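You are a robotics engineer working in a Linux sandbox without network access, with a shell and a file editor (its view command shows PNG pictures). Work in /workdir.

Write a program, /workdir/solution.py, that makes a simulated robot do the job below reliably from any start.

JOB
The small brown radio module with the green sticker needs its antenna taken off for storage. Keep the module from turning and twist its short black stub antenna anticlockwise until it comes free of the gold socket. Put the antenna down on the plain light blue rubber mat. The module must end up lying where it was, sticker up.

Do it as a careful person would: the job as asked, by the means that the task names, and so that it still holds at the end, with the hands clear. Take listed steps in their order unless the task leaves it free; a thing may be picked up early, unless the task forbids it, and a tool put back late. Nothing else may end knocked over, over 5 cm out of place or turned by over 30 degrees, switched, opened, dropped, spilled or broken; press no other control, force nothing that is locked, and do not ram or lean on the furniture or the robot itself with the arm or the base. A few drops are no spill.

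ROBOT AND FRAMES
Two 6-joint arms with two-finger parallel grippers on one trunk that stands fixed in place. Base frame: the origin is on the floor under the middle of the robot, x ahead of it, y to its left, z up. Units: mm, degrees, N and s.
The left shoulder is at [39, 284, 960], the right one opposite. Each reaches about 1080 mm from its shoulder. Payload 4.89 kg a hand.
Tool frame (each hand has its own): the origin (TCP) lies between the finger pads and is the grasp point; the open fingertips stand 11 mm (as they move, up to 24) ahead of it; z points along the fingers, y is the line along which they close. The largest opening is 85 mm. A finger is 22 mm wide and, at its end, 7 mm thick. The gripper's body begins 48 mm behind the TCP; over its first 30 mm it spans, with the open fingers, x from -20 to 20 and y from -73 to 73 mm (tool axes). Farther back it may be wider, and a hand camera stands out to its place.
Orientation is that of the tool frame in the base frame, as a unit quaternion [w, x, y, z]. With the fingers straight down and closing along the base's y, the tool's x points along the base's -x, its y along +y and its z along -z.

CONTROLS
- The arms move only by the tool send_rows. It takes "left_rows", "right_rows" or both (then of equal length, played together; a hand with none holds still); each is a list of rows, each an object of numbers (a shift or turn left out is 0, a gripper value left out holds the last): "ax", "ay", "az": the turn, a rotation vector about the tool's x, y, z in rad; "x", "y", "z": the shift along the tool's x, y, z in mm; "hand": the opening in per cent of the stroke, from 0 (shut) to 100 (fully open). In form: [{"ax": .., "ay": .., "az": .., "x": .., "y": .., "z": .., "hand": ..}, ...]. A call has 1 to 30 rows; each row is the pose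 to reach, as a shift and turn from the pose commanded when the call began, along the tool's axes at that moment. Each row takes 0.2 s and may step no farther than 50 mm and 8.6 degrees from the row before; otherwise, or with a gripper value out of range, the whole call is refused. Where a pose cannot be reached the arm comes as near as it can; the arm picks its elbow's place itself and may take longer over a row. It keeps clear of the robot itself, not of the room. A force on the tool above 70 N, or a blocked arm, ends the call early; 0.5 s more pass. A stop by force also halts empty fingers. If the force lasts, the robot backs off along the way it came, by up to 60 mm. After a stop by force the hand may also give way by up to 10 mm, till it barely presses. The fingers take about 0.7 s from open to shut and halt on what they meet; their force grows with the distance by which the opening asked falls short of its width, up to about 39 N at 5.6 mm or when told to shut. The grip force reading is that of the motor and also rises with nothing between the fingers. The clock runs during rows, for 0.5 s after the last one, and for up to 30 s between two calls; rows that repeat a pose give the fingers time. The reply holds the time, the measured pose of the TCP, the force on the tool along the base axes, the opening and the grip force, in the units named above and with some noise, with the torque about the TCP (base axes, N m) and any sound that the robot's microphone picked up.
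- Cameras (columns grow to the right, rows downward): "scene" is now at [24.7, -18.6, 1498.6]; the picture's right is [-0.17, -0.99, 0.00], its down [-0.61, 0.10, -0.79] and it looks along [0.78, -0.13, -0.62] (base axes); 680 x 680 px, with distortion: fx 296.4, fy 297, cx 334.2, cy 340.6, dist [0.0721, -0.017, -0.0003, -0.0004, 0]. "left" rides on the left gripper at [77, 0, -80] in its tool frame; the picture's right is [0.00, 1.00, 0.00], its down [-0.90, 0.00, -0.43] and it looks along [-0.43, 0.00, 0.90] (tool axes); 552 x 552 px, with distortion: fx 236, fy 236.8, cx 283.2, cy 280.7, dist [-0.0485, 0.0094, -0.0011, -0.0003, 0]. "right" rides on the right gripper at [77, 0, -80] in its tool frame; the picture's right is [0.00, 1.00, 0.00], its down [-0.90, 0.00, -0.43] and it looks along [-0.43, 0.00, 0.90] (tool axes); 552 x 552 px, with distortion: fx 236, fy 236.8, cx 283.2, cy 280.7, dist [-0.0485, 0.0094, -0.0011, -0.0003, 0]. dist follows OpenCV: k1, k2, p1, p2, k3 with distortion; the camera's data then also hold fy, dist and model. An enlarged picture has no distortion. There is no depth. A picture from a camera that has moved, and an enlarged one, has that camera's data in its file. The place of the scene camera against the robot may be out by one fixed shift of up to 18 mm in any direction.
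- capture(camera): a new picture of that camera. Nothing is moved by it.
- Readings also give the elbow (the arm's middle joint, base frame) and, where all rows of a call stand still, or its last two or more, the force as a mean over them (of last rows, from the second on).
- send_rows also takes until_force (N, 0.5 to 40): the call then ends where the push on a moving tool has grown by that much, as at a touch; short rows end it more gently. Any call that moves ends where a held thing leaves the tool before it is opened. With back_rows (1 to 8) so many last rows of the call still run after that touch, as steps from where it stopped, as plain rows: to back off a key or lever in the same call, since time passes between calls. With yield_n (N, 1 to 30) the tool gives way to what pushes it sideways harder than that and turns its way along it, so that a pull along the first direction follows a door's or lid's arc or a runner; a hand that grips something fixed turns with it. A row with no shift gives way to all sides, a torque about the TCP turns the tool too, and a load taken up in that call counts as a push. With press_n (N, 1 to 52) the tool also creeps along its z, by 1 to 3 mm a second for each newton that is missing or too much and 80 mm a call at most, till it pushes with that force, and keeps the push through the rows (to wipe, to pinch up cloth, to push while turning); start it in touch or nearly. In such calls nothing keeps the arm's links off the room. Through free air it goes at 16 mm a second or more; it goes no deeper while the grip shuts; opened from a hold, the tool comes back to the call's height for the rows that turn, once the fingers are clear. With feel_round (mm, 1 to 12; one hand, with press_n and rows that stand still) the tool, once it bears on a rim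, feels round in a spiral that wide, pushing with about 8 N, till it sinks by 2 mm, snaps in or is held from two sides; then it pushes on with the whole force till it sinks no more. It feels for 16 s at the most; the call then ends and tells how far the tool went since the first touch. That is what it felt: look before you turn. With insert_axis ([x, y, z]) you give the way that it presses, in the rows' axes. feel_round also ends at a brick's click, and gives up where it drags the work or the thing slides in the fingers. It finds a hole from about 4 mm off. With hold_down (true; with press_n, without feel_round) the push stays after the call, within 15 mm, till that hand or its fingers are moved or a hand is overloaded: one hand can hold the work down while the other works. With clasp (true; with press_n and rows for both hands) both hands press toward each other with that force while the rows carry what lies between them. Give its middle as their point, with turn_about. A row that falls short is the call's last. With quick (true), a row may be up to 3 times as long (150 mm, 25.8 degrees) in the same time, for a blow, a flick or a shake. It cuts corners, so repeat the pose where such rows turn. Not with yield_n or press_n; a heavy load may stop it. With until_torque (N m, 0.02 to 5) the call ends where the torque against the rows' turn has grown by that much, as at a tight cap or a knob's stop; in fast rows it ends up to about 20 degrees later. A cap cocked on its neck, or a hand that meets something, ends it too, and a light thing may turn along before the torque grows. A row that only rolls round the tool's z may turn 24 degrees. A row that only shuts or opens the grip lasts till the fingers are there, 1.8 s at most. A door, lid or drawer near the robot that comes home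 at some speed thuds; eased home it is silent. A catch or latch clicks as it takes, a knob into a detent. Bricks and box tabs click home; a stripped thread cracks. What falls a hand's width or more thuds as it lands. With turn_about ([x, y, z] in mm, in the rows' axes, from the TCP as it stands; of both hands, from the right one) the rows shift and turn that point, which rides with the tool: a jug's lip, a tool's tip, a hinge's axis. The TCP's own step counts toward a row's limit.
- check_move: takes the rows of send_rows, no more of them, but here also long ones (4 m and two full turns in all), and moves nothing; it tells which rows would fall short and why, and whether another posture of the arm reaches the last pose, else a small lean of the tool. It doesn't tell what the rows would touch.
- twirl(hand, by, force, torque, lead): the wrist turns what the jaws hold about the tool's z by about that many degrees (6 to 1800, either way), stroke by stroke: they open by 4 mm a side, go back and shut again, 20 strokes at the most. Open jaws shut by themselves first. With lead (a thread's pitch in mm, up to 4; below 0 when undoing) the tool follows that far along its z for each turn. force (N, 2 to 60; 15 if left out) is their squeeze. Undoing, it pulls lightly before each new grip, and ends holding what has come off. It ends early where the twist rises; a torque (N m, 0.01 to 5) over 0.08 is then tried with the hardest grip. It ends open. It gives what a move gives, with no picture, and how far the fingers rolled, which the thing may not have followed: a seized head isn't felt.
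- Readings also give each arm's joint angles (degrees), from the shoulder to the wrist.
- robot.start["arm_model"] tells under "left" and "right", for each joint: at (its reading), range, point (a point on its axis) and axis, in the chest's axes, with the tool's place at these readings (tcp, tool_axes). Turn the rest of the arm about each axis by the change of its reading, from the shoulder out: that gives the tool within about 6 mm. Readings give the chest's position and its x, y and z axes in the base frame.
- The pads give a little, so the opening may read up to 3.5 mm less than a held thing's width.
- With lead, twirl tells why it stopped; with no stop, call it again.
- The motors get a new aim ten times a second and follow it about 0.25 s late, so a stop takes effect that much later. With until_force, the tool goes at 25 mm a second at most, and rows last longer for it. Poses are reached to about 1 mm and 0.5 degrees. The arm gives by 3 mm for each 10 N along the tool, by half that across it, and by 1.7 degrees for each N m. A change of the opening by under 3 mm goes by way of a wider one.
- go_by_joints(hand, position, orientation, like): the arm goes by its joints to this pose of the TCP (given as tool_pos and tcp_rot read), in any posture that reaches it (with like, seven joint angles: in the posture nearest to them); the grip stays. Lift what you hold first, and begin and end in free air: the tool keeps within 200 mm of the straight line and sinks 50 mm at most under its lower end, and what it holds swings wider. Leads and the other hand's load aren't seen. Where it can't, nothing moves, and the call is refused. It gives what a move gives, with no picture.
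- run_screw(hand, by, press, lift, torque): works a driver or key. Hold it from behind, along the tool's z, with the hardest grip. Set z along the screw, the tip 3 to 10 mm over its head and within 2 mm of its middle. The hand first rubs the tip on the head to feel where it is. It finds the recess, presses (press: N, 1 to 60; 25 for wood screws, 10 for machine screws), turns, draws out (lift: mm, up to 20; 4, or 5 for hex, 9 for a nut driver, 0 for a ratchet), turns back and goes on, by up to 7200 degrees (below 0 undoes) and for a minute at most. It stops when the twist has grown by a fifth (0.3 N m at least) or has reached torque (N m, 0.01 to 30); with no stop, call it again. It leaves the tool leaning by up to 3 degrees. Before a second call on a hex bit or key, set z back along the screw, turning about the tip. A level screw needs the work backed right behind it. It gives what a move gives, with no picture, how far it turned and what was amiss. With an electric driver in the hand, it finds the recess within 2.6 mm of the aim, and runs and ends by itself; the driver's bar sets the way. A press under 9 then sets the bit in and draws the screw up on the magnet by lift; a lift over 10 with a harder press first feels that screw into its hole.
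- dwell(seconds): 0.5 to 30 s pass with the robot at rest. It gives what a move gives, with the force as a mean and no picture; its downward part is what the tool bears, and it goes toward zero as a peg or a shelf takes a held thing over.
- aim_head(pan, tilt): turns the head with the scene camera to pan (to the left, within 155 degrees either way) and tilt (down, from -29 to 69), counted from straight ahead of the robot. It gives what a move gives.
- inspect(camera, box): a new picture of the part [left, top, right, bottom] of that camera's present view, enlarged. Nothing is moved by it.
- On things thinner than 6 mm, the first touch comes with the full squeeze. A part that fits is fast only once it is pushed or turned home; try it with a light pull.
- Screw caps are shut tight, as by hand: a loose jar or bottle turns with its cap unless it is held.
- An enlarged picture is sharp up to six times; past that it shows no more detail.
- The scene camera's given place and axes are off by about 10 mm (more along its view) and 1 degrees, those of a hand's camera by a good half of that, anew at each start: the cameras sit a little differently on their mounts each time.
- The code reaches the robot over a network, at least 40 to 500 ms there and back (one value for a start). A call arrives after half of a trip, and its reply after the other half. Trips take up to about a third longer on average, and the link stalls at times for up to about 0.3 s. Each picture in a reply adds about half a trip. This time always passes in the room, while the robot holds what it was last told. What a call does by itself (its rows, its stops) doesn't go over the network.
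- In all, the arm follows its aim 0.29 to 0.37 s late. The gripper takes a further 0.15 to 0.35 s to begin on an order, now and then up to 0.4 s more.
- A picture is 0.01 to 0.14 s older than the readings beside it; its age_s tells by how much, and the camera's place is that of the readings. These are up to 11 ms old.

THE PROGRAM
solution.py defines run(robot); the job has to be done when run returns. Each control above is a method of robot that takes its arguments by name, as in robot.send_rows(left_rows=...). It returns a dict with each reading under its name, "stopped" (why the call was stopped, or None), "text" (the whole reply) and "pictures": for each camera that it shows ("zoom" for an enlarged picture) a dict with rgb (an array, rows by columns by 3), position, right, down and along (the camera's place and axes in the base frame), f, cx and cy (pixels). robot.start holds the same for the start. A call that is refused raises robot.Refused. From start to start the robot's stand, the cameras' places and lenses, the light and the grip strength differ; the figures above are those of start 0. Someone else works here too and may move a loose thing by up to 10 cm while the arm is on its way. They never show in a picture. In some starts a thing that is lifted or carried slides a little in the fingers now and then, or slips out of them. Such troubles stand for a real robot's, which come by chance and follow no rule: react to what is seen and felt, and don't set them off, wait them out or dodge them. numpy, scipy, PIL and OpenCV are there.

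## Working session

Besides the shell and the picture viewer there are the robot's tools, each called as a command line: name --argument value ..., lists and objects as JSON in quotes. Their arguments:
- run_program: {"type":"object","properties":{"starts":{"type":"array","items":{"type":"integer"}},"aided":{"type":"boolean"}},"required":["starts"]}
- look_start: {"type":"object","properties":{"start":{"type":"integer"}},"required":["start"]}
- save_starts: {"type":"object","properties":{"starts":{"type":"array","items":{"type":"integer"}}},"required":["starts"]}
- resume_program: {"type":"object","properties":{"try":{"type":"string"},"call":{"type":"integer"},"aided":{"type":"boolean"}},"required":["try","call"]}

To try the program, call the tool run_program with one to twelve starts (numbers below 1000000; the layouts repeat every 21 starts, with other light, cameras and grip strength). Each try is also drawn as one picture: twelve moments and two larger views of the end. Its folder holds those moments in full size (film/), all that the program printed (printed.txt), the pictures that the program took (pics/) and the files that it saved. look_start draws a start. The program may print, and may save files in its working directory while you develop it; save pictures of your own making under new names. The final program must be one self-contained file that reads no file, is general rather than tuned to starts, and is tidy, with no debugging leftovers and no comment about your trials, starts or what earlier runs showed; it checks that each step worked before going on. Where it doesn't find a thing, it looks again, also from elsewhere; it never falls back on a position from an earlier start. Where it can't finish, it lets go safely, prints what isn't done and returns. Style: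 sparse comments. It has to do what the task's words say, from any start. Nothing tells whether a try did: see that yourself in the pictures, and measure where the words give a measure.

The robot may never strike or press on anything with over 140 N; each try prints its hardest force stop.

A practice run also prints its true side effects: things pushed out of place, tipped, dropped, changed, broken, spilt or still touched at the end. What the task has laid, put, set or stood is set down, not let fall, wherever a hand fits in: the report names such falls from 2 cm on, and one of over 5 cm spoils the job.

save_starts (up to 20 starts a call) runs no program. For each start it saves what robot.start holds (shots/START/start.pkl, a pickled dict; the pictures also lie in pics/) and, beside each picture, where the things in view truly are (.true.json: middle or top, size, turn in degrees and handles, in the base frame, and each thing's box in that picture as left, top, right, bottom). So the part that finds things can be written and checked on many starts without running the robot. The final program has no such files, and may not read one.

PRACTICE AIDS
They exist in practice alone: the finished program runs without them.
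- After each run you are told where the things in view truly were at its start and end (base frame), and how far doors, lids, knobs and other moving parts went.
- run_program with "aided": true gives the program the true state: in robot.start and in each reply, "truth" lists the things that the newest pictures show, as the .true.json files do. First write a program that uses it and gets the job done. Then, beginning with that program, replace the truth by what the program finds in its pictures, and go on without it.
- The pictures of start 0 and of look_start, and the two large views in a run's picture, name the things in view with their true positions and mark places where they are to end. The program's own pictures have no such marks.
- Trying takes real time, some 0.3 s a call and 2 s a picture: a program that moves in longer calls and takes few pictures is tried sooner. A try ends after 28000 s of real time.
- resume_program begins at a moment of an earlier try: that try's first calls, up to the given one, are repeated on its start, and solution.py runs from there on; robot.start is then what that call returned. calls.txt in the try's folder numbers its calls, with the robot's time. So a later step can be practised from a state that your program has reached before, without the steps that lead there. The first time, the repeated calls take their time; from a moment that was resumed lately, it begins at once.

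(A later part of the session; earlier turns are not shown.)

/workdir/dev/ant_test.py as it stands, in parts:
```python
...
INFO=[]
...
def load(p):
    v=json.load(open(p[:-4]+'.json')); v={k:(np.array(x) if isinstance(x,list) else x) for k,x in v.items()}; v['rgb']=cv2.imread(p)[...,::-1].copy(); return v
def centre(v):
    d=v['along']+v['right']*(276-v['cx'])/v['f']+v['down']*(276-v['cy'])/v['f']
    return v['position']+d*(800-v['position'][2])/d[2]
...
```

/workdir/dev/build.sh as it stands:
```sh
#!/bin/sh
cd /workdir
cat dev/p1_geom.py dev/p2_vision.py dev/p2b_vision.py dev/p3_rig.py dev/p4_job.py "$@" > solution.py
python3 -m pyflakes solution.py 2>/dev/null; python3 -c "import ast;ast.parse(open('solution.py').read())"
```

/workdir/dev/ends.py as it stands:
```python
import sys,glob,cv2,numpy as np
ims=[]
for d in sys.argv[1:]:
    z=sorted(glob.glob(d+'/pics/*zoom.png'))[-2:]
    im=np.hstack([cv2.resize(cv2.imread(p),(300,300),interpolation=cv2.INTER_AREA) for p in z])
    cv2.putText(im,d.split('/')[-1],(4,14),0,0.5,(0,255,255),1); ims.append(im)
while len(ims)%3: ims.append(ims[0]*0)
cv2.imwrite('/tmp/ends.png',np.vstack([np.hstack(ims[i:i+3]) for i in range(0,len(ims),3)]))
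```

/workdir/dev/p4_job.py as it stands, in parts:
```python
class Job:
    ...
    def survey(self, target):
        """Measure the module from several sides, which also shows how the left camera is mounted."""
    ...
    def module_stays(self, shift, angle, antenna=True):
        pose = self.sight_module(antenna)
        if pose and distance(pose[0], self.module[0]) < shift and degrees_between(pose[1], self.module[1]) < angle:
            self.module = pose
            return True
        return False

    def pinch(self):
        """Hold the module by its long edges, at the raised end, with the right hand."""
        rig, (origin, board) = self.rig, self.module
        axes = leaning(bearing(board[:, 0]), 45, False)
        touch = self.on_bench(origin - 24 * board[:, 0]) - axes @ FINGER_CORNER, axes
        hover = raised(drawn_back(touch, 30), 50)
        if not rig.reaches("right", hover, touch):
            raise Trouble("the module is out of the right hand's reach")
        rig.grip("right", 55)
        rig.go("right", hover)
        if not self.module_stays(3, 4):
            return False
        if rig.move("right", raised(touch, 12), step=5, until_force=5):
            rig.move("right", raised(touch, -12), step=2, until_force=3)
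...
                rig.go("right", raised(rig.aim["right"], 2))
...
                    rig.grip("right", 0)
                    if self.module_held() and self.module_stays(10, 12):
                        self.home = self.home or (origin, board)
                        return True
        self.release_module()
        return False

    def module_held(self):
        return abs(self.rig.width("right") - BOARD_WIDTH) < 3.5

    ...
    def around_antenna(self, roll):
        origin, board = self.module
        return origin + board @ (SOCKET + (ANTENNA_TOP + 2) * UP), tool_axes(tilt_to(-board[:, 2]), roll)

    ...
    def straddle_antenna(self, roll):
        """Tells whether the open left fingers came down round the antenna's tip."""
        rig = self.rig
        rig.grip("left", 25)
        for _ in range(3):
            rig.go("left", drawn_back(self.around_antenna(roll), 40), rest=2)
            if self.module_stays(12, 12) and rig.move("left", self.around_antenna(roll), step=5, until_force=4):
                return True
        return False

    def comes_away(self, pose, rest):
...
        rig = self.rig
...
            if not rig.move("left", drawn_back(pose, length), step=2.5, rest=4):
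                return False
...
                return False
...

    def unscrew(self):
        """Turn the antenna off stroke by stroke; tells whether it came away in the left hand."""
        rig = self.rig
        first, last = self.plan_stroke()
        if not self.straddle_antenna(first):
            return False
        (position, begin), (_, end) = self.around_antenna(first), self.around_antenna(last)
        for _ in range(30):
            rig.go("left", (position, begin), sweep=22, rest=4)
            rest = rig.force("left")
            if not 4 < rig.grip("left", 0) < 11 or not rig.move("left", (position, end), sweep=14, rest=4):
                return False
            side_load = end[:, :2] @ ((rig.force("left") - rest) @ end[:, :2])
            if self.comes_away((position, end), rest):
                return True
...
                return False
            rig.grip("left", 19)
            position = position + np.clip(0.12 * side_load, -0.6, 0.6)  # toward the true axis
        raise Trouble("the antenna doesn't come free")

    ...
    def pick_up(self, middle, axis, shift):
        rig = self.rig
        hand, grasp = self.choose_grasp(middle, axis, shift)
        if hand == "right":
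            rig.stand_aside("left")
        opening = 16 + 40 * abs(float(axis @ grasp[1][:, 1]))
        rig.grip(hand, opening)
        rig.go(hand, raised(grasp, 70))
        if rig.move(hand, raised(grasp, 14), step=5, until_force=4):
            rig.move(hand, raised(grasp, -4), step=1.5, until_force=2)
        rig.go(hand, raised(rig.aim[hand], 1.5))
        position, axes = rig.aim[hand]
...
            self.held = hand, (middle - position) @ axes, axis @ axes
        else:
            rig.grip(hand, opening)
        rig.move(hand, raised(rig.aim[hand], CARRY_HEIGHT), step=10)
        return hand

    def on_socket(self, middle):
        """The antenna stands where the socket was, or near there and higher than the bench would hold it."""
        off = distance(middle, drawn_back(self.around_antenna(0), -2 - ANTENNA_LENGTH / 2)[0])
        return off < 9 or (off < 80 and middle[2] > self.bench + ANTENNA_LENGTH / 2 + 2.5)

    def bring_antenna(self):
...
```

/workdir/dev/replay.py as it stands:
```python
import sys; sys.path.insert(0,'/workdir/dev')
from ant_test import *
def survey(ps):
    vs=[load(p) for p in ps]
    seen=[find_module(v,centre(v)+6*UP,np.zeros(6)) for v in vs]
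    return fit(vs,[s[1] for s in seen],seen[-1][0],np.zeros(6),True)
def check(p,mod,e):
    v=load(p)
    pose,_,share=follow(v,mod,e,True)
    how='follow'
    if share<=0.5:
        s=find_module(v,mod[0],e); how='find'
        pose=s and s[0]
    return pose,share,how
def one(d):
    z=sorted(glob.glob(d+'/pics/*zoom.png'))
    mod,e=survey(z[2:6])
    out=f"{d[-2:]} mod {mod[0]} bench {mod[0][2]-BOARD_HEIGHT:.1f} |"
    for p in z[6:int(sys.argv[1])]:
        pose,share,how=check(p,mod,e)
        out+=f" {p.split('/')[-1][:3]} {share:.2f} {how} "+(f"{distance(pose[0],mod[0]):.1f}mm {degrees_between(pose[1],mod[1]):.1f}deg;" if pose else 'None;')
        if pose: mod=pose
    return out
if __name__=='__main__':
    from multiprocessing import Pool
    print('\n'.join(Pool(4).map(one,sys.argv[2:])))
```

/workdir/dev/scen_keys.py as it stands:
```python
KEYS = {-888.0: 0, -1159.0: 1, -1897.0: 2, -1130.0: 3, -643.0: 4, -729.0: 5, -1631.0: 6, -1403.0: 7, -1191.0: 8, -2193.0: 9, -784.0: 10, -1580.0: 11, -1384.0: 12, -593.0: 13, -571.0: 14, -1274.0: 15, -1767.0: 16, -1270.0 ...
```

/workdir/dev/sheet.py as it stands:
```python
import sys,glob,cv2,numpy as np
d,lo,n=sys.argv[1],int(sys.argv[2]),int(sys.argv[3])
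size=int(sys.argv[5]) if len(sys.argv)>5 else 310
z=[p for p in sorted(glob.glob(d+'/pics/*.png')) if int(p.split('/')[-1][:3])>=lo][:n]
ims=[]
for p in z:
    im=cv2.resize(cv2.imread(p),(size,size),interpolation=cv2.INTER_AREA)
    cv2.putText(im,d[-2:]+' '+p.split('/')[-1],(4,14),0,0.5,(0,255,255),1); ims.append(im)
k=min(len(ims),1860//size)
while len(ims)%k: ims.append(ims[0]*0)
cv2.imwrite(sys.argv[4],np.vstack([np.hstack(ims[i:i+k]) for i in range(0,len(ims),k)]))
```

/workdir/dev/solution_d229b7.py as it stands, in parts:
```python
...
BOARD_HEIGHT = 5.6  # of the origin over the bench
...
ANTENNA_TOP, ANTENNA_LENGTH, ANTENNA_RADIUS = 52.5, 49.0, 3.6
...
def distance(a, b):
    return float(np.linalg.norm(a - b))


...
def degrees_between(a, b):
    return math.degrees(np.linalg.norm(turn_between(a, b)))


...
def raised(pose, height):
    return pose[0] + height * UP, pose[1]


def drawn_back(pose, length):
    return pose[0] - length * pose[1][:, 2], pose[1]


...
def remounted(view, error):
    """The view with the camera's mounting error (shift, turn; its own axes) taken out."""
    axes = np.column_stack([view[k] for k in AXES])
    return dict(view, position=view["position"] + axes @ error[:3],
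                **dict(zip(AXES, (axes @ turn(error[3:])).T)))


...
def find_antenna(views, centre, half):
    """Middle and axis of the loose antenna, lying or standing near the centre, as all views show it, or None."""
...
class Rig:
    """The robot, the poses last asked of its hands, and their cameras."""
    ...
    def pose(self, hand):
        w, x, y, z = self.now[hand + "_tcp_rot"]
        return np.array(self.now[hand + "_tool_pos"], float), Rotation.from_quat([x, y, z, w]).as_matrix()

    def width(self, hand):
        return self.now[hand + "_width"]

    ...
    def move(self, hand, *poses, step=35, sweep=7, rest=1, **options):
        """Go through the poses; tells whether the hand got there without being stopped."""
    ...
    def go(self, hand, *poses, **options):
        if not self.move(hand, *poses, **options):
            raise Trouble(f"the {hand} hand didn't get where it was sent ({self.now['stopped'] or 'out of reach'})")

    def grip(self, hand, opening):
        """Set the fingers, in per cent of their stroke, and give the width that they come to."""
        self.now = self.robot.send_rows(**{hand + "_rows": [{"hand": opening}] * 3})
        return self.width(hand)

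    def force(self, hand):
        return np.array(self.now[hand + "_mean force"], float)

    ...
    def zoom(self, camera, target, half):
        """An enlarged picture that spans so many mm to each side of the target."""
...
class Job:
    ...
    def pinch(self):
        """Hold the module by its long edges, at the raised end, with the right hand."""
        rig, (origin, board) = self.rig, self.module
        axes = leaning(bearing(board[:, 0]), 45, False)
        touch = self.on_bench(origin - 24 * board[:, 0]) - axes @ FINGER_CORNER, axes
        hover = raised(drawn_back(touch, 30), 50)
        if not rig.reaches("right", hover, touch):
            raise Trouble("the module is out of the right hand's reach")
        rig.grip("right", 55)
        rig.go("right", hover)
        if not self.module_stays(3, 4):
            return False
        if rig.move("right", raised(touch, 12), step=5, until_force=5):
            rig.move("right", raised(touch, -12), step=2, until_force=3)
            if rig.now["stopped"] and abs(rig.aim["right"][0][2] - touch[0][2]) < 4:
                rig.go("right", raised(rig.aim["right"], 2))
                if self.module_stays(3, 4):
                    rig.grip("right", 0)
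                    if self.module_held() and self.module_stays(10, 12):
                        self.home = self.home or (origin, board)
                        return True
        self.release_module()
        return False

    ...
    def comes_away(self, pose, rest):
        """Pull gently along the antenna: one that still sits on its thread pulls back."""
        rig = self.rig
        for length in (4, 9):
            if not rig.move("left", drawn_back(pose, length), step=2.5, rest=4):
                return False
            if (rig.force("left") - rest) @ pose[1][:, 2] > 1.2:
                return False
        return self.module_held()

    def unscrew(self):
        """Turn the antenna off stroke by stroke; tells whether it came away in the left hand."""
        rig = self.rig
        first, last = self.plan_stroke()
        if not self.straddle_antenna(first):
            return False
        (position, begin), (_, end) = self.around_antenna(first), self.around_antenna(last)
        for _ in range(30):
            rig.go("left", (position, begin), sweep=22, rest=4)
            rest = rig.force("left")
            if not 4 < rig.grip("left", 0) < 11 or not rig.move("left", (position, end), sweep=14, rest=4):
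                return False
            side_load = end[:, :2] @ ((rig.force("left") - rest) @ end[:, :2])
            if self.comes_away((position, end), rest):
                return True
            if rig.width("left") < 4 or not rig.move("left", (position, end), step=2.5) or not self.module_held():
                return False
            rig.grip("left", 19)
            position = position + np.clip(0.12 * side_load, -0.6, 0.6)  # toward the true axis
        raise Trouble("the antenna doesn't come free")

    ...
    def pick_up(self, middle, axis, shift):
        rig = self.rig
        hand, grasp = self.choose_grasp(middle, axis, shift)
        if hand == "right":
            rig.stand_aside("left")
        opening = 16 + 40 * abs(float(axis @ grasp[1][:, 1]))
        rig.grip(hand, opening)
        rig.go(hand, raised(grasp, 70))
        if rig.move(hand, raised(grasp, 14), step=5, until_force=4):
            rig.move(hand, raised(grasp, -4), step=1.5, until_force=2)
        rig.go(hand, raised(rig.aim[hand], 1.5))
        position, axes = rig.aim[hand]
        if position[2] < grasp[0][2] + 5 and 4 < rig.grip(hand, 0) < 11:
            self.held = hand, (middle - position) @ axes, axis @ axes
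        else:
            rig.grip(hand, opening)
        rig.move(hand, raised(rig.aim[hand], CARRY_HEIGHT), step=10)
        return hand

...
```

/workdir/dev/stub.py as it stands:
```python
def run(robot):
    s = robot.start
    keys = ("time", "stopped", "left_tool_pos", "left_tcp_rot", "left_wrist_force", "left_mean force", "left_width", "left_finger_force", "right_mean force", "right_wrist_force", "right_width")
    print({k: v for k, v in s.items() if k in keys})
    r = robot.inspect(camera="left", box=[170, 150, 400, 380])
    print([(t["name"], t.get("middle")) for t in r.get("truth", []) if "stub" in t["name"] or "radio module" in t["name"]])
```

```bash
cd /workdir && cp dev/p4_job.py dev/p4_v5.py && python3 - <<'E'
p='dev/p4_job.py'
s=open(p).read()
def sub(a,b):
    global s
    assert s.count(a)==1,(a,s.count(a))
    s=s.replace(a,b)
sub('''touch[0][2]) < 4:
                rig.go("right", raised(rig.aim["right"], 2))
                if self.module_stays(3, 4):''','''touch[0][2]) < 5.5:
                rig.go("right", raised(rig.aim["right"], 2))
                if self.module_stays(7, 6):''')
sub('''        """Pull gently along the antenna: one that still sits on its thread pulls back."""
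        rig = self.rig
        for length in (4, 9):
            if not rig.move("left", drawn_back(pose, length), step=2.5, rest=4):
                return False
            if (rig.force("left") - rest) @ pose[1][:, 2] > 1.2:
                return False
        return self.module_held()
''','''        """Pull gently, farther than the grip is deep: an antenna on its thread pulls back or stays behind."""
        rig = self.rig
        for length in (4, 9, 15, 21, 27):
            if not rig.move("left", drawn_back(pose, length), step=2.5, rest=4):
                return False
            if (rig.force("left") - rest) @ pose[1][:, 2] > 1.2 or rig.width("left") < 4:
                return False
        return self.module_held() and self.module_stays(10, 12, antenna=False)
''')
sub('''            if rig.width("left") < 4 or not rig.move("left", (position, end), step=2.5) or not self.module_held():
                return False
''','''            back = rig.width("left") > 4 and rig.move("left", (position, end), step=2.5, until_force=14)
            if not back or not self.module_held():
                return False
''')
sub('''            rig.grip("left", 25)
        rig.move("left", drawn_back(rig.aim["left"], 11 if self.held else 35), step=5)
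''','''            rig.grip("left", 25)
            rig.move("left", drawn_back(rig.aim["left"], 35), step=5)
''')
sub('position[2] < grasp[0][2] + 5 and','position[2] < grasp[0][2] + 10 and')
open(p,'w').write(s)
E
dev/build.sh; diff dev/solution_d229b7.py solution.py; python3 dev/sheet.py runs/037_start57 44 12 /tmp/a.png 232;  python3 dev/sheet.py runs/036_start31 30 8 /tmp/b.png 232; python3 -c "
import cv2,numpy as np
cv2.imwrite('/tmp/a.png',np.vstack([cv2.imread('/tmp/a.png'),cv2.imread('/tmp/b.png')]))"; python3 dev/ends.py runs/037_start*; cat dev/scen_keys.py | cut -c1-400
```

```text
598c598
<             if rig.now["stopped"] and abs(rig.aim["right"][0][2] - touch[0][2]) < 4:
---
>             if rig.now["stopped"] and abs(rig.aim["right"][0][2] - touch[0][2]) < 5.5:
600c600
<                 if self.module_stays(3, 4):
---
>                 if self.module_stays(7, 6):
651c651
<         """Pull gently along the antenna: one that still sits on its thread pulls back."""
---
>         """Pull gently, farther than the grip is deep: an antenna on its thread pulls back or stays behind."""
653c653
<         for length in (4, 9):
---
>         for length in (4, 9, 15, 21, 27):
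656c656
<             if (rig.force("left") - rest) @ pose[1][:, 2] > 1.2:
---
>             if (rig.force("left") - rest) @ pose[1][:, 2] > 1.2 or rig.width("left") < 4:
658c658
<         return self.module_held()
---
>         return self.module_held() and self.module_stays(10, 12, antenna=False)
675c675,676
<             if rig.width("left") < 4 or not rig.move("left", (position, end), step=2.5) or not self.module_held():
---
>             back = rig.width("left") > 4 and rig.move("left", (position, end), step=2.5, until_force=14)
>             if not back or not self.module_held():
693c694
<         rig.move("left", drawn_back(rig.aim["left"], 11 if self.held else 35), step=5)
---
>             rig.move("left", drawn_back(rig.aim["left"], 35), step=5)
824c825
<         if position[2] < grasp[0][2] + 5 and 4 < rig.grip(hand, 0) < 11:
---
>         if position[2] < grasp[0][2] + 10 and 4 < rig.grip(hand, 0) < 11:


KEYS = {-888.0: 0, -1159.0: 1, -1897.0: 2, -1130.0: 3, -643.0: 4, -729.0: 5, -1631.0: 6, -1403.0: 7, -1191.0: 8, -2193.0: 9, -784.0: 10, -1580.0: 11, -1384.0: 12, -593.0: 13, -571.0: 14, -1274.0: 15, -1767.0: 16, -1270.0: 17, -1019.0: 18, -860.0: 19, -515.0: 20}
```

View /tmp/a.png

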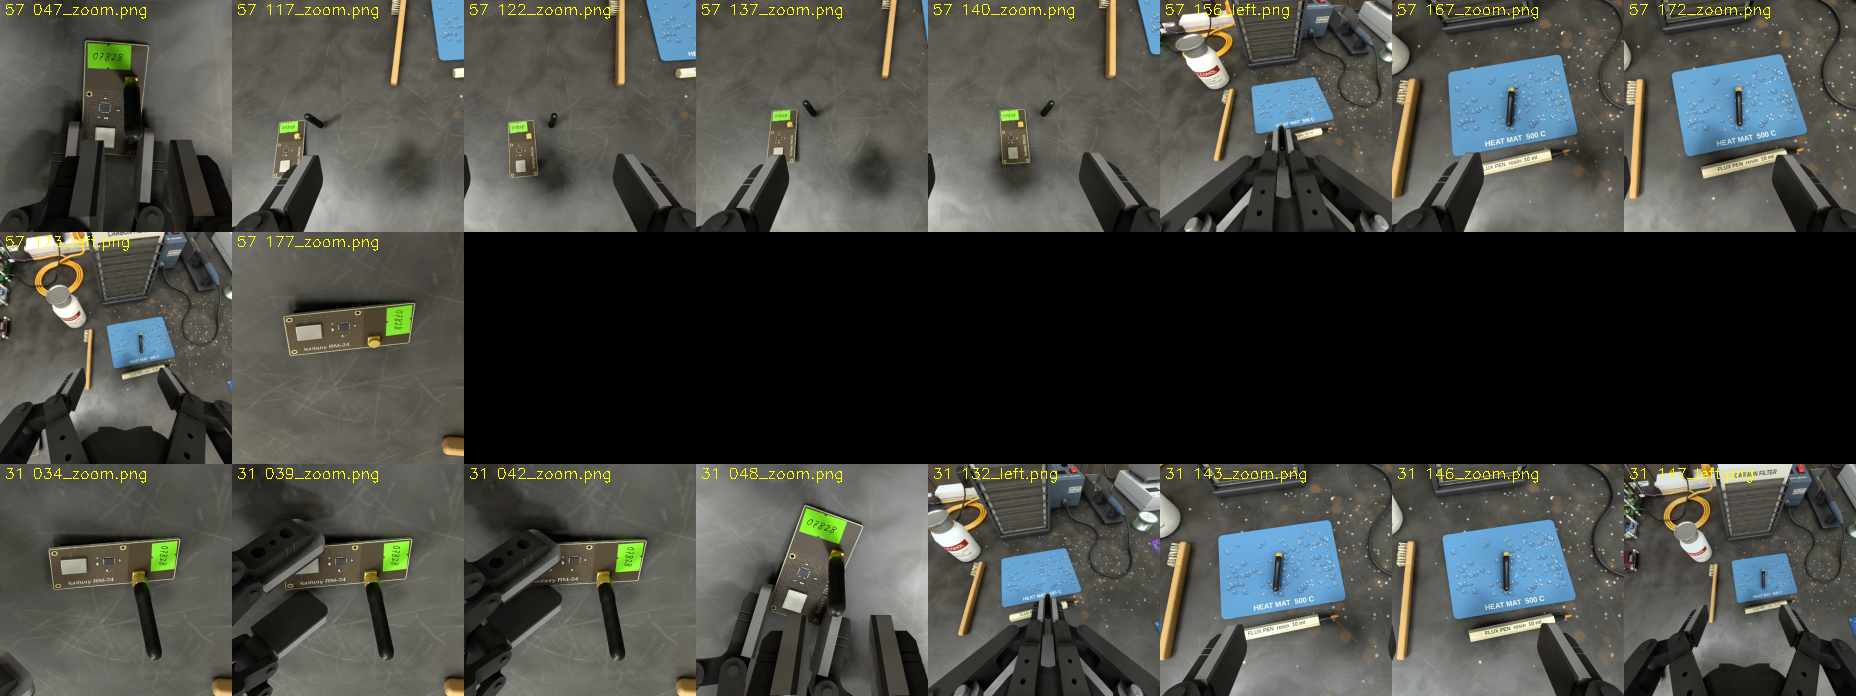

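View /tmp/ends.png

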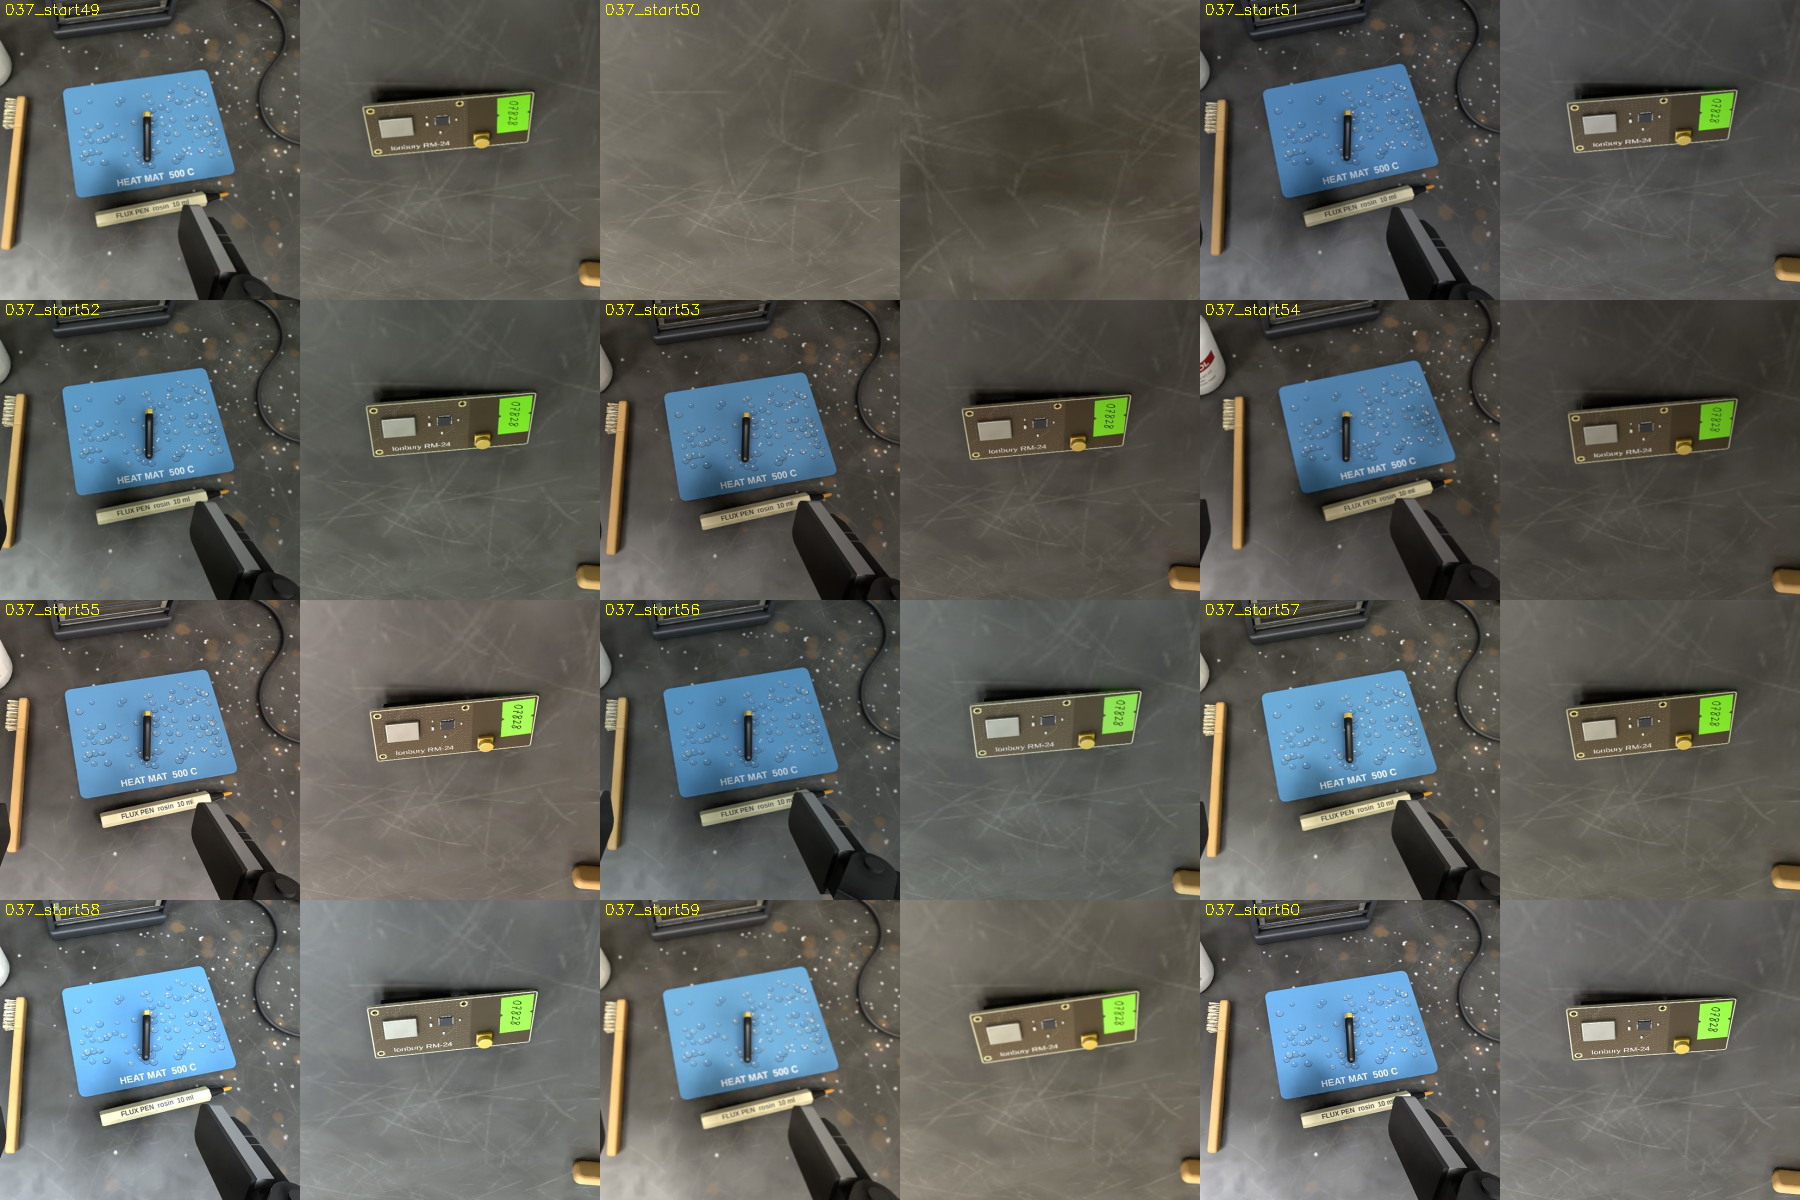

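```bash
cd /workdir && cat > dev/scen4_tail.py <<'E'

_run2 = run
def run(robot):
    key = robot.start['left_tool_pos'][0] + robot.start['right_tool_pos'][1] * 7
    k = min(KEYS, key=lambda k: abs(k - key))
    n = KEYS[k] if abs(k - key) < 2.5 else None
    slide = {0: 9, 1: 15, 2: 21, 3: 27}.get(n)
    print('FAULT', n, slide)
    real, count = Job.comes_away, [0]
    def faulty(s, pose, rest):
        count[0] += 1
        if slide and count[0] == 3:
            mv = Rig.move
            def loose(r, hand, *p, **k):
                length = distance(p[-1][0], pose[0])
                if length < slide + 0.5:
                    r.grip('left', 14)
                    ok = mv(r, hand, *p, **k)
                    if length > slide - 0.5:
                        print('regrip', r.grip('left', 0), end=' ')
                    return ok
                return mv(r, hand, *p, **k)
            Rig.move = loose
            r = real(s, pose, rest)
            Rig.move = mv
            print('->', r, end=' ')
            return r
        return real(s, pose, rest)
    Job.comes_away = faulty
    fo = globals()['follow']
    sm = Job.sight_module
    def sm3(s, antenna=True):
        shares = []
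        def f2(*a):
            r = fo(*a); shares.append(round(float(r[2]), 2)); return r
        globals()['follow'] = f2
        r = sm(s, antenna)
        globals()['follow'] = fo
        if not antenna: print('[bare', shares, r and (round(distance(r[0], s.module[0]), 1), round(degrees_between(r[1], s.module[1]), 1)), end='] ')
        return r
    Job.sight_module = sm3
    mv0 = Rig.move
    def mv3(s, hand, *p, **k):
        r = mv0(s, hand, *p, **k)
        if k.get('until_force') == 14 and not r: print('{back stopped', s.now['left_wrist_force'], end='} ')
        return r
    Rig.move = mv3
    _run2(robot)
E
dev/build.sh dev/debug_tail.py dev/scen_keys.py dev/scen4_tail.py
```

```text
(no output)
```

run_program --starts '[0,1,2,3,50,33,57]' --aided true

```text
start 0: the program ran to its end; ended at 248 s after 120 calls; force stops 0; side effects: none; picture: runs/043_start0/film.png
truly, at the start (base frame, mm): radio module middle [791.0, 80.0, 805.0], turned 0.0 degrees; stub antenna middle [807.0, 71.0, 832.0], turned 0.0 degrees; blue repair board middle [790.0, -400.0, 801.0], turned -90.0 degrees; flux pen middle [876.0, -186.0, 806.0], turned -88.0 degrees; coin cell marked C middle [915.0, 428.0, 802.0], turned 30.0 degrees
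truly, at the end (base frame, mm): radio module middle [791.0, 81.0, 805.0], turned 0.0 degrees
truly, parts that move: soldering station switch turns from -12 (shut) to 12 (open) degrees: -12 at the start, -12 to -12 on the way, -12 at the end
FAULT 0 9
58s pinch True; 2.0 3.8 regrip 7.9 -> False 7.0 3.2 4.7 3.5 [bare [0.81] (0.5, 0.7)] -0.3 226s set_down True; 234s search_antenna [ 934. -166.  805.] -14 0.09; [bare [0.98] (1.2, 0.2)] Done.

start 1: the program ran to its end; ended at 306 s after 179 calls; force stops 0; side effects: none; picture: runs/043_start1/film.png
truly, at the start (base frame, mm): radio module middle [741.0, 180.0, 805.0], turned 0.0 degrees; stub antenna middle [757.0, 171.0, 832.0], turned 0.0 degrees; blue repair board middle [740.0, -300.0, 801.0], turned -90.0 degrees; flux pen middle [826.0, -86.0, 806.0], turned -88.0 degrees; coin cell marked C middle [865.0, 528.0, 802.0], turned 30.0 degrees; dark red radio development board middle [998.0, 304.0, 808.0], turned 2.0 degrees; mini USB plug middle [996.0, 374.0, 811.0], turned -178.0 degrees; coin cell marked B middle [853.0, 564.0, 802.0], turned 30.0 degrees; soldering iron cord middle [957.0, -253.0, 807.0]; purple pasted board middle [915.0, -410.0, 801.0], turned -78.0 degrees; blue heat mat middle [900.0, -85.0, 801.0], turned -90.0 degrees; flux brush middle [881.0, 46.0, 806.0], turned -10.0 degrees; coin cell marked A middle [865.0, 600.0, 802.0], turned 30.0 degrees; alcohol dispenser middle [990.0, 65.0, 842.0], turned -90.0 degrees; three-wire serial plug middle [1077.0, 272.0, 816.0], turned 91.0 degrees; black USB lead middle [1047.0, 455.0, 818.0]
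truly, at the end (base frame, mm): radio module middle [742.0, 180.0, 805.0], turned -2.0 degrees
truly, parts that move: TARE key slides from 0 (shut) to 2 (open) mm: -0 at the start, -0 to -0 on the way, -0 at the end; soldering station switch turns from -12 (shut) to 12 (open) degrees: -12 at the start, -12 to -12 on the way, -12 at the end; yellow pairing button slides from 0 (shut) to 1 (open) mm: -0 at the start, -0 to -0 on the way, -0 at the end; inner whip antenna turns from 0 (shut) to 90 (open) degrees: 87.9 at the start, 87.9 to 87.9 on the way, 87.9 at the end
FAULT 1 15
45s pinch True; 5.1 3.2 regrip 7.7 -> False 6.0 {back stopped [-1.2, 0.4, -0.1]} 128s search_antenna [757. 170. 828.] 176 -0.99; 172s pinch True; 4.2 4.8 4.1 3.6 4.1 [bare [0.84] (0.9, 1.0)] 0.1 288s set_down True; 294s search_antenna [894. -86. 804.] -11 0.07; [bare [0.97] (1.6, 2.0)] Done.

start 2: the program ran to its end; ended at 298 s after 171 calls; force stops 0; side effects: none; picture: runs/043_start2/film.png
truly, at the start (base frame, mm): radio module middle [791.0, 130.0, 805.0], turned 0.0 degrees; blue repair board middle [790.0, -350.0, 801.0], turned -90.0 degrees; stub antenna middle [807.0, 121.0, 832.0], turned 0.0 degrees; flux pen middle [876.0, -135.0, 806.0], turned -88.0 degrees; purple pasted board middle [965.0, -460.0, 801.0], turned -78.0 degrees; soldering iron cord middle [1008.0, -303.0, 807.0]; blue heat mat middle [950.0, -135.0, 801.0], turned -90.0 degrees; TARE key middle [911.0, -653.0, 822.0], slid to -0.0 (shut 0.0, open 2.0); solder reel middle [1045.0, -445.0, 813.0], turned -70.0 degrees; parts scale middle [965.0, -615.0, 811.0], turned -90.0 degrees
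truly, at the end (base frame, mm): radio module middle [791.0, 130.0, 805.0], turned 0.0 degrees
truly, parts that move: TARE key slides from 0 (shut) to 2 (open) mm: -0 at the start, -0 to -0 on the way, -0 at the end; soldering station switch turns from -12 (shut) to 12 (open) degrees: -12 at the start, -12 to -12 on the way, -12 at the end
FAULT 2 21
48s pinch True; 2.6 1.5 regrip 0.0 -> False -2.3 134s search_antenna [807. 122. 826.] 172 -0.99; 182s pinch True; 6.2 2.6 3.3 [bare [0.77] (0.2, 0.3)] 0.3 279s set_down True; 285s search_antenna [ 944. -133.  804.] -10 0.05; [bare [0.92] (1.2, 0.3)] Done.

start 3: the program ran to its end; ended at 351 s after 169 calls; force stops 0; side effects: none; picture: runs/043_start3/film.png
truly, at the start (base frame, mm): radio module middle [791.0, 80.0, 805.0], turned 0.0 degrees; stub antenna middle [807.0, 71.0, 832.0], turned 0.0 degrees; blue repair board middle [790.0, -400.0, 801.0], turned -90.0 degrees
truly, at the end (base frame, mm): radio module middle [792.0, 77.0, 805.0], turned 4.0 degrees
truly, parts that move: soldering station switch turns from -12 (shut) to 12 (open) degrees: -12 at the start, -12 to -12 on the way, -12 at the end
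FAULT 3 27
56s pinch True; 3.4 3.2 regrip 0.1 -> False -0.1 158s search_antenna [807.  69. 830.] -179 -0.99; 215s pinch True; 3.9 3.8 3.6 [bare [0.78] (0.6, 0.4)] -0.3 327s set_down True; 335s search_antenna [ 939. -167.  805.] -14 0.12; [bare [0.43, 0.9] (3.4, 3.5)] ( [ 1.9 -2.8  0.4]) Done.

start 50: the program ran to its end; ended at 195 s after 115 calls; force stops 0; side effects: none; picture: runs/043_start50/film.png
truly, at the start (base frame, mm): radio module middle [791.0, 130.0, 805.0], turned 0.0 degrees; stub antenna middle [807.0, 121.0, 832.0], turned 0.0 degrees; blue repair board middle [790.0, -350.0, 801.0], turned -90.0 degrees; coin cell marked C middle [915.0, 478.0, 802.0], turned 30.0 degrees; flux pen middle [876.0, -136.0, 806.0], turned -88.0 degrees
truly, at the end (base frame, mm): radio module middle [792.0, 130.0, 805.0], turned -1.0 degrees
truly, parts that move: soldering station switch turns from -12 (shut) to 12 (open) degrees: -12 at the start, -12 to -12 on the way, -12 at the end
FAULT None None
46s pinch True; 3.2 2.1 3.6 3.9 2.9 3.7 [bare [0.85] (0.6, 0.7)] -0.1 177s set_down True; 183s search_antenna [ 948. -128.  805.] -14 0.10; [bare [0.98] (1.2, 1.2)] Done.

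start 33: the program ran to its end; ended at 229 s after 118 calls; force stops 0; side effects: none; picture: runs/043_start33/film.png
truly, at the start (base frame, mm): radio module middle [791.0, 80.0, 805.0], turned 0.0 degrees; stub antenna middle [807.0, 71.0, 832.0], turned 0.0 degrees; blue repair board middle [790.0, -400.0, 801.0], turned -90.0 degrees; flux pen middle [876.0, -186.0, 806.0], turned -88.0 degrees; blue heat mat middle [950.0, -185.0, 801.0], turned -90.0 degrees; flux brush middle [931.0, -54.0, 806.0], turned -10.0 degrees
truly, at the end (base frame, mm): radio module middle [791.0, 79.0, 805.0], turned 0.0 degrees
truly, parts that move: soldering station switch turns from -12 (shut) to 12 (open) degrees: -12 at the start, -12 to -12 on the way, -12 at the end
FAULT None None
55s pinch True; 4.6 3.1 2.3 3.6 3.6 3.7 [bare [0.82] (0.7, 0.5)] -0.0 204s set_down True; 214s search_antenna [ 938. -163.  805.] -15 0.11; [bare [0.97] (1.6, 0.5)] Done.

start 57: the program ran to its end; ended at 240 s after 114 calls; force stops 0; side effects: none; picture: runs/043_start57/film.png
truly, at the start (base frame, mm): radio module middle [791.0, 130.0, 805.0], turned 0.0 degrees; blue repair board middle [790.0, -350.0, 801.0], turned -90.0 degrees; coin cell marked C middle [915.0, 478.0, 802.0], turned 30.0 degrees; coin cell marked B middle [903.0, 514.0, 802.0], turned 30.0 degrees; stub antenna middle [807.0, 121.0, 832.0], turned 0.0 degrees; flux pen middle [876.0, -136.0, 806.0], turned -88.0 degrees; mini USB plug middle [1046.0, 324.0, 811.0], turned -178.0 degrees; bronze pocket drive middle [1020.0, 540.0, 804.0], turned -78.0 degrees; coin cell tester middle [940.0, 670.0, 811.0], turned -90.0 degrees; dark red radio development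 board middle [1048.0, 254.0, 808.0], turned 2.0 degrees; tester contact arm middle [950.0, 694.0, 834.0], turned to -40.0 degrees (shut -40.0, open 0.0); black USB lead middle [1096.0, 405.0, 818.0]; blue heat mat middle [950.0, -135.0, 801.0], turned -90.0 degrees; purple pasted board middle [965.0, -460.0, 801.0], turned -78.0 degrees; soldering iron cord middle [1007.0, -303.0, 807.0]
truly, at the end (base frame, mm): radio module middle [791.0, 129.0, 805.0], turned 1.0 degrees
truly, parts that move: tester contact arm turns from -40 (shut) to 0 (open) degrees: -40 at the start, -40 to -40 on the way, -40 at the end; fume fan switch turns from -12 (shut) to 12 (open) degrees: -12 at the start, -12 to -12 on the way, -12 at the end; soldering station switch turns from -12 (shut) to 12 (open) degrees: -12 at the start, -12 to -12 on the way, -12 at the end
FAULT None None
( [ 1.  -4.  -3.2]) 60s pinch True; ( [-0.6  3.7  3.8]) 4.0 5.5 4.2 5.3 4.6 4.9 [bare [0.85] (0.9, 1.1)] 0.1 215s set_down True; 223s search_antenna [ 942. -132.  805.] -16 0.10; [bare [0.95] (1.3, 1.2)] Done.
```

```bash
cd /workdir && dev/build.sh && md5sum solution.py
```

```text
f682312add6f05aa066a991bf4fd4c1a  solution.py
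```

```bash
cd /workdir && python3 - <<'E'
p='dev/p4_job.py'
s=open(p).read()
a='''        off = distance(middle, drawn_back(self.around_antenna(0), -2 - ANTENNA_LENGTH / 2)[0])
        return off < 9 or (off < 80 and middle[2] > self.bench + ANTENNA_LENGTH / 2 + 2.5)
'''
b='''        off = distance(middle[:2], drawn_back(self.around_antenna(0), -2 - ANTENNA_LENGTH / 2)[0][:2])
        foot = middle[2] - ANTENNA_LENGTH / 2 - self.bench
        return (off < 9 and foot > -7) or (off < 80 and foot > 2.5)
'''
assert s.count(a)==1
open(p,'w').write(s.replace(a,b))
E
dev/build.sh; sed -n 76,130p runs/037_start57/calls.txt | sed 's/ s send_rows//g; s/ s check_move/c/' | tr '\n' ';'; echo
python3 - <<'E'
import sys; sys.path.insert(0,'/workdir/dev')
sys.argv=['x','1']
from replay import *
d='runs/037_start57/pics/'
z=sorted(glob.glob(d+'*zoom.png'))
mod,e=survey(z[2:6]); print(mod[0],'bench',mod[0][2]-BOARD_HEIGHT)
for a,b in ((117,122),(137,140)):
    vs=[remounted(load(d+f'{n:03d}_zoom.png'),e) for n in (a,b)]
    c=sum(centre(v) for v in vs)/2; c[2]=mod[0][2]-BOARD_HEIGHT
    INFO.clear(); print(a,find_antenna(vs,c,160),INFO)
E
python3 dev/sheet.py runs/037_start57 117 4 /tmp/a.png 465
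```

```text
76 162.1;77 164.4;78 167.9;79 170.2;80 172.4;81 174.3;82 176.4;83 178.7;84 183.6;85 185.1;86 185.5c;87 186.1c;88 189.0;89 191.7;90 192.2c;91 196.9;92 197.4 s inspect;93 198.2c;94 200.3;95 202.2;96 202.6 s inspect;97 203.9c;98 204.4c;99 206.8;100 209.9;101 213.6;102 217.3;103 218.7;104 220.7;105 222.6;106 225.1;107 225.5c;108 229.3;109 229.8 s inspect;110 230.6c;111 232.7;112 233.2 s inspect;113 234.4c;114 234.9c;115 237.5;116 240.6;117 244.3;118 248.0;119 249.5;120 251.6;121 253.4;122 253.9c;123 254.5c;124 258.8;125 260.2;126 260.7 s capture;127 261.4c;128 263.6;129 265.7;130 269.0;
[790.11 129.4  804.61] bench 799.014304611178
117 (array([814.24,  92.93, 823.59]), array([-0.06,  0.01, -1.  ])) [-0.03, -0.03, 0.63, 0.63]
137 (array([815.06,  92.36, 823.52]), array([-0.06,  0.01, -1.  ])) [-0.04, -0.03, 0.64, 0.64]
```

View /tmp/a.png

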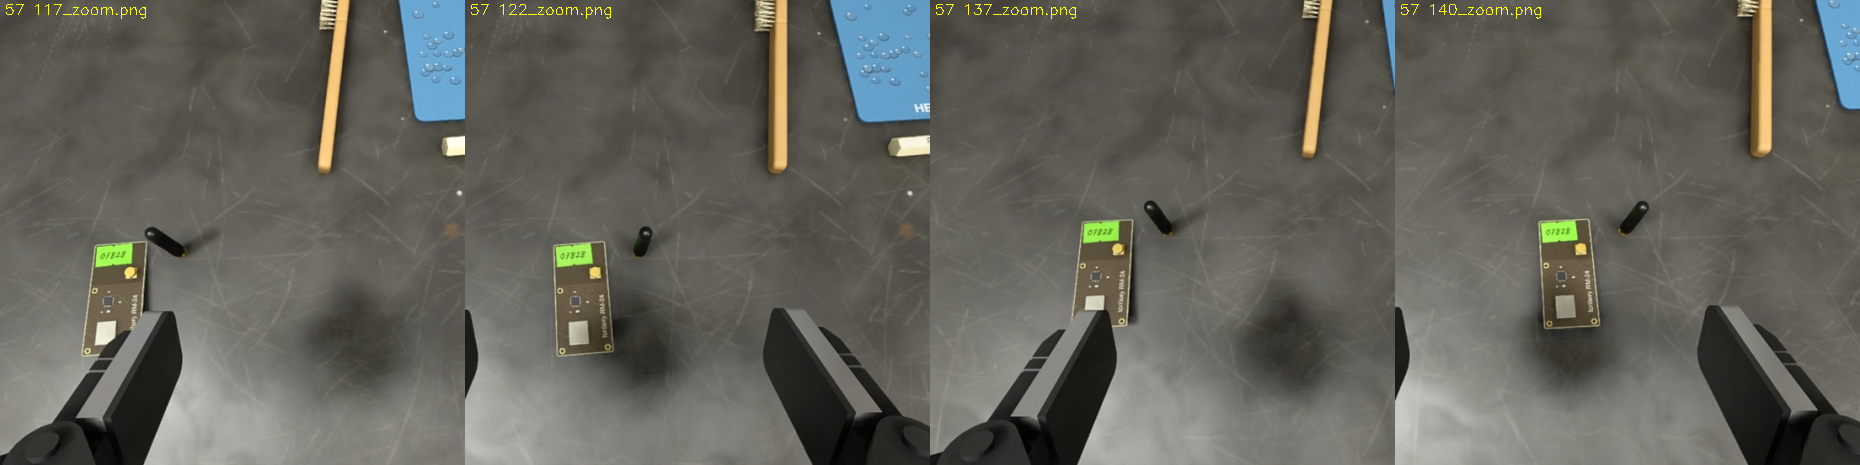

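```bash
cd /workdir && cp dev/stub.py solution.py
```

```text
(no output)
```

resume_program --try "runs/037_start57" --call 104

```text
start 57: the program ran to its end; ended at 222 s after 1 calls; force stops 0; side effects: stub antenna is still touched; picture: runs/044_start57/film.png
truly, at the start (base frame, mm): radio module middle [791.0, 130.0, 805.0], turned 0.0 degrees; blue repair board middle [790.0, -350.0, 801.0], turned -90.0 degrees; coin cell marked C middle [915.0, 478.0, 802.0], turned 30.0 degrees; coin cell marked B middle [903.0, 514.0, 802.0], turned 30.0 degrees; stub antenna middle [807.0, 121.0, 832.0], turned 0.0 degrees; flux pen middle [876.0, -136.0, 806.0], turned -88.0 degrees; mini USB plug middle [1046.0, 324.0, 811.0], turned -178.0 degrees; bronze pocket drive middle [1020.0, 540.0, 804.0], turned -78.0 degrees; coin cell tester middle [940.0, 670.0, 811.0], turned -90.0 degrees; dark red radio development board middle [1048.0, 254.0, 808.0], turned 2.0 degrees; tester contact arm middle [950.0, 694.0, 834.0], turned to -40.0 degrees (shut -40.0, open 0.0); black USB lead middle [1096.0, 405.0, 818.0]; blue heat mat middle [950.0, -135.0, 801.0], turned -90.0 degrees; purple pasted board middle [965.0, -460.0, 801.0], turned -78.0 degrees; soldering iron cord middle [1007.0, -303.0, 807.0]
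truly, at the end (base frame, mm): radio module middle [791.0, 129.0, 805.0], turned 1.0 degrees; stub antenna middle [816.0, 93.0, 824.0], turned -14.0 degrees; flux brush middle [931.0, -4.0, 806.0], turned -10.0 degrees; flux pen middle [876.0, -136.0, 806.0], turned -88.0 degrees; alcohol dispenser middle [1040.0, 15.0, 842.0], turned -90.0 degrees; blue heat mat middle [950.0, -135.0, 801.0], turned -90.0 degrees; dark red radio development board middle [1048.0, 254.0, 808.0], turned 2.0 degrees; mini USB plug middle [1046.0, 324.0, 811.0], turned -178.0 degrees; clogged fume filter middle [1079.0, -122.0, 882.0], turned -90.0 degrees; fume fan middle [1100.0, -122.0, 869.0], turned -90.0 degrees; red computer serial wire middle [1124.0, 295.0, 806.0]; white computer serial wire middle [1126.0, 295.0, 806.0]; yellow computer serial wire middle [1127.0, 295.0, 807.0]; blue computer board middle [1153.0, 249.0, 815.0], turned 1.0 degrees; orange mains cable middle [1206.0, 51.0, 805.0]; computer power lead middle [1211.0, 111.0, 813.0]
truly, parts that move: tester contact arm turns from -40 (shut) to 0 (open) degrees: -40 at the start, -40 to -40 on the way, -40 at the end; fume fan switch turns from -12 (shut) to 12 (open) degrees: -12 at the start, -12 to -12 on the way, -12 at the end
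{'stopped': None, 'time': 220.7, 'left_tool_pos': [815.6, 92.6, 847.0], 'left_tcp_rot': [0.0, 0.983, 0.186, 0.002], 'left_wrist_force': [0.3, 0.1, 0.3], 'left_mean force': [-0.11, 0.04, 0.43], 'left_width': 8.0, 'left_finger_force': 42.9, 'right_wrist_force': [0.4, -0.1, 0.0], 'right_mean force': [-0.06, 0.01, 0.27], 'right_width': 47.2}
[]
```

```bash
cd /workdir && dev/build.sh && md5sum solution.py && cp runs/044_start57/pics/*zoom.png /tmp/a.png
```

```text
38d76932dbf22b3ef9e02f870435f710  solution.py
```

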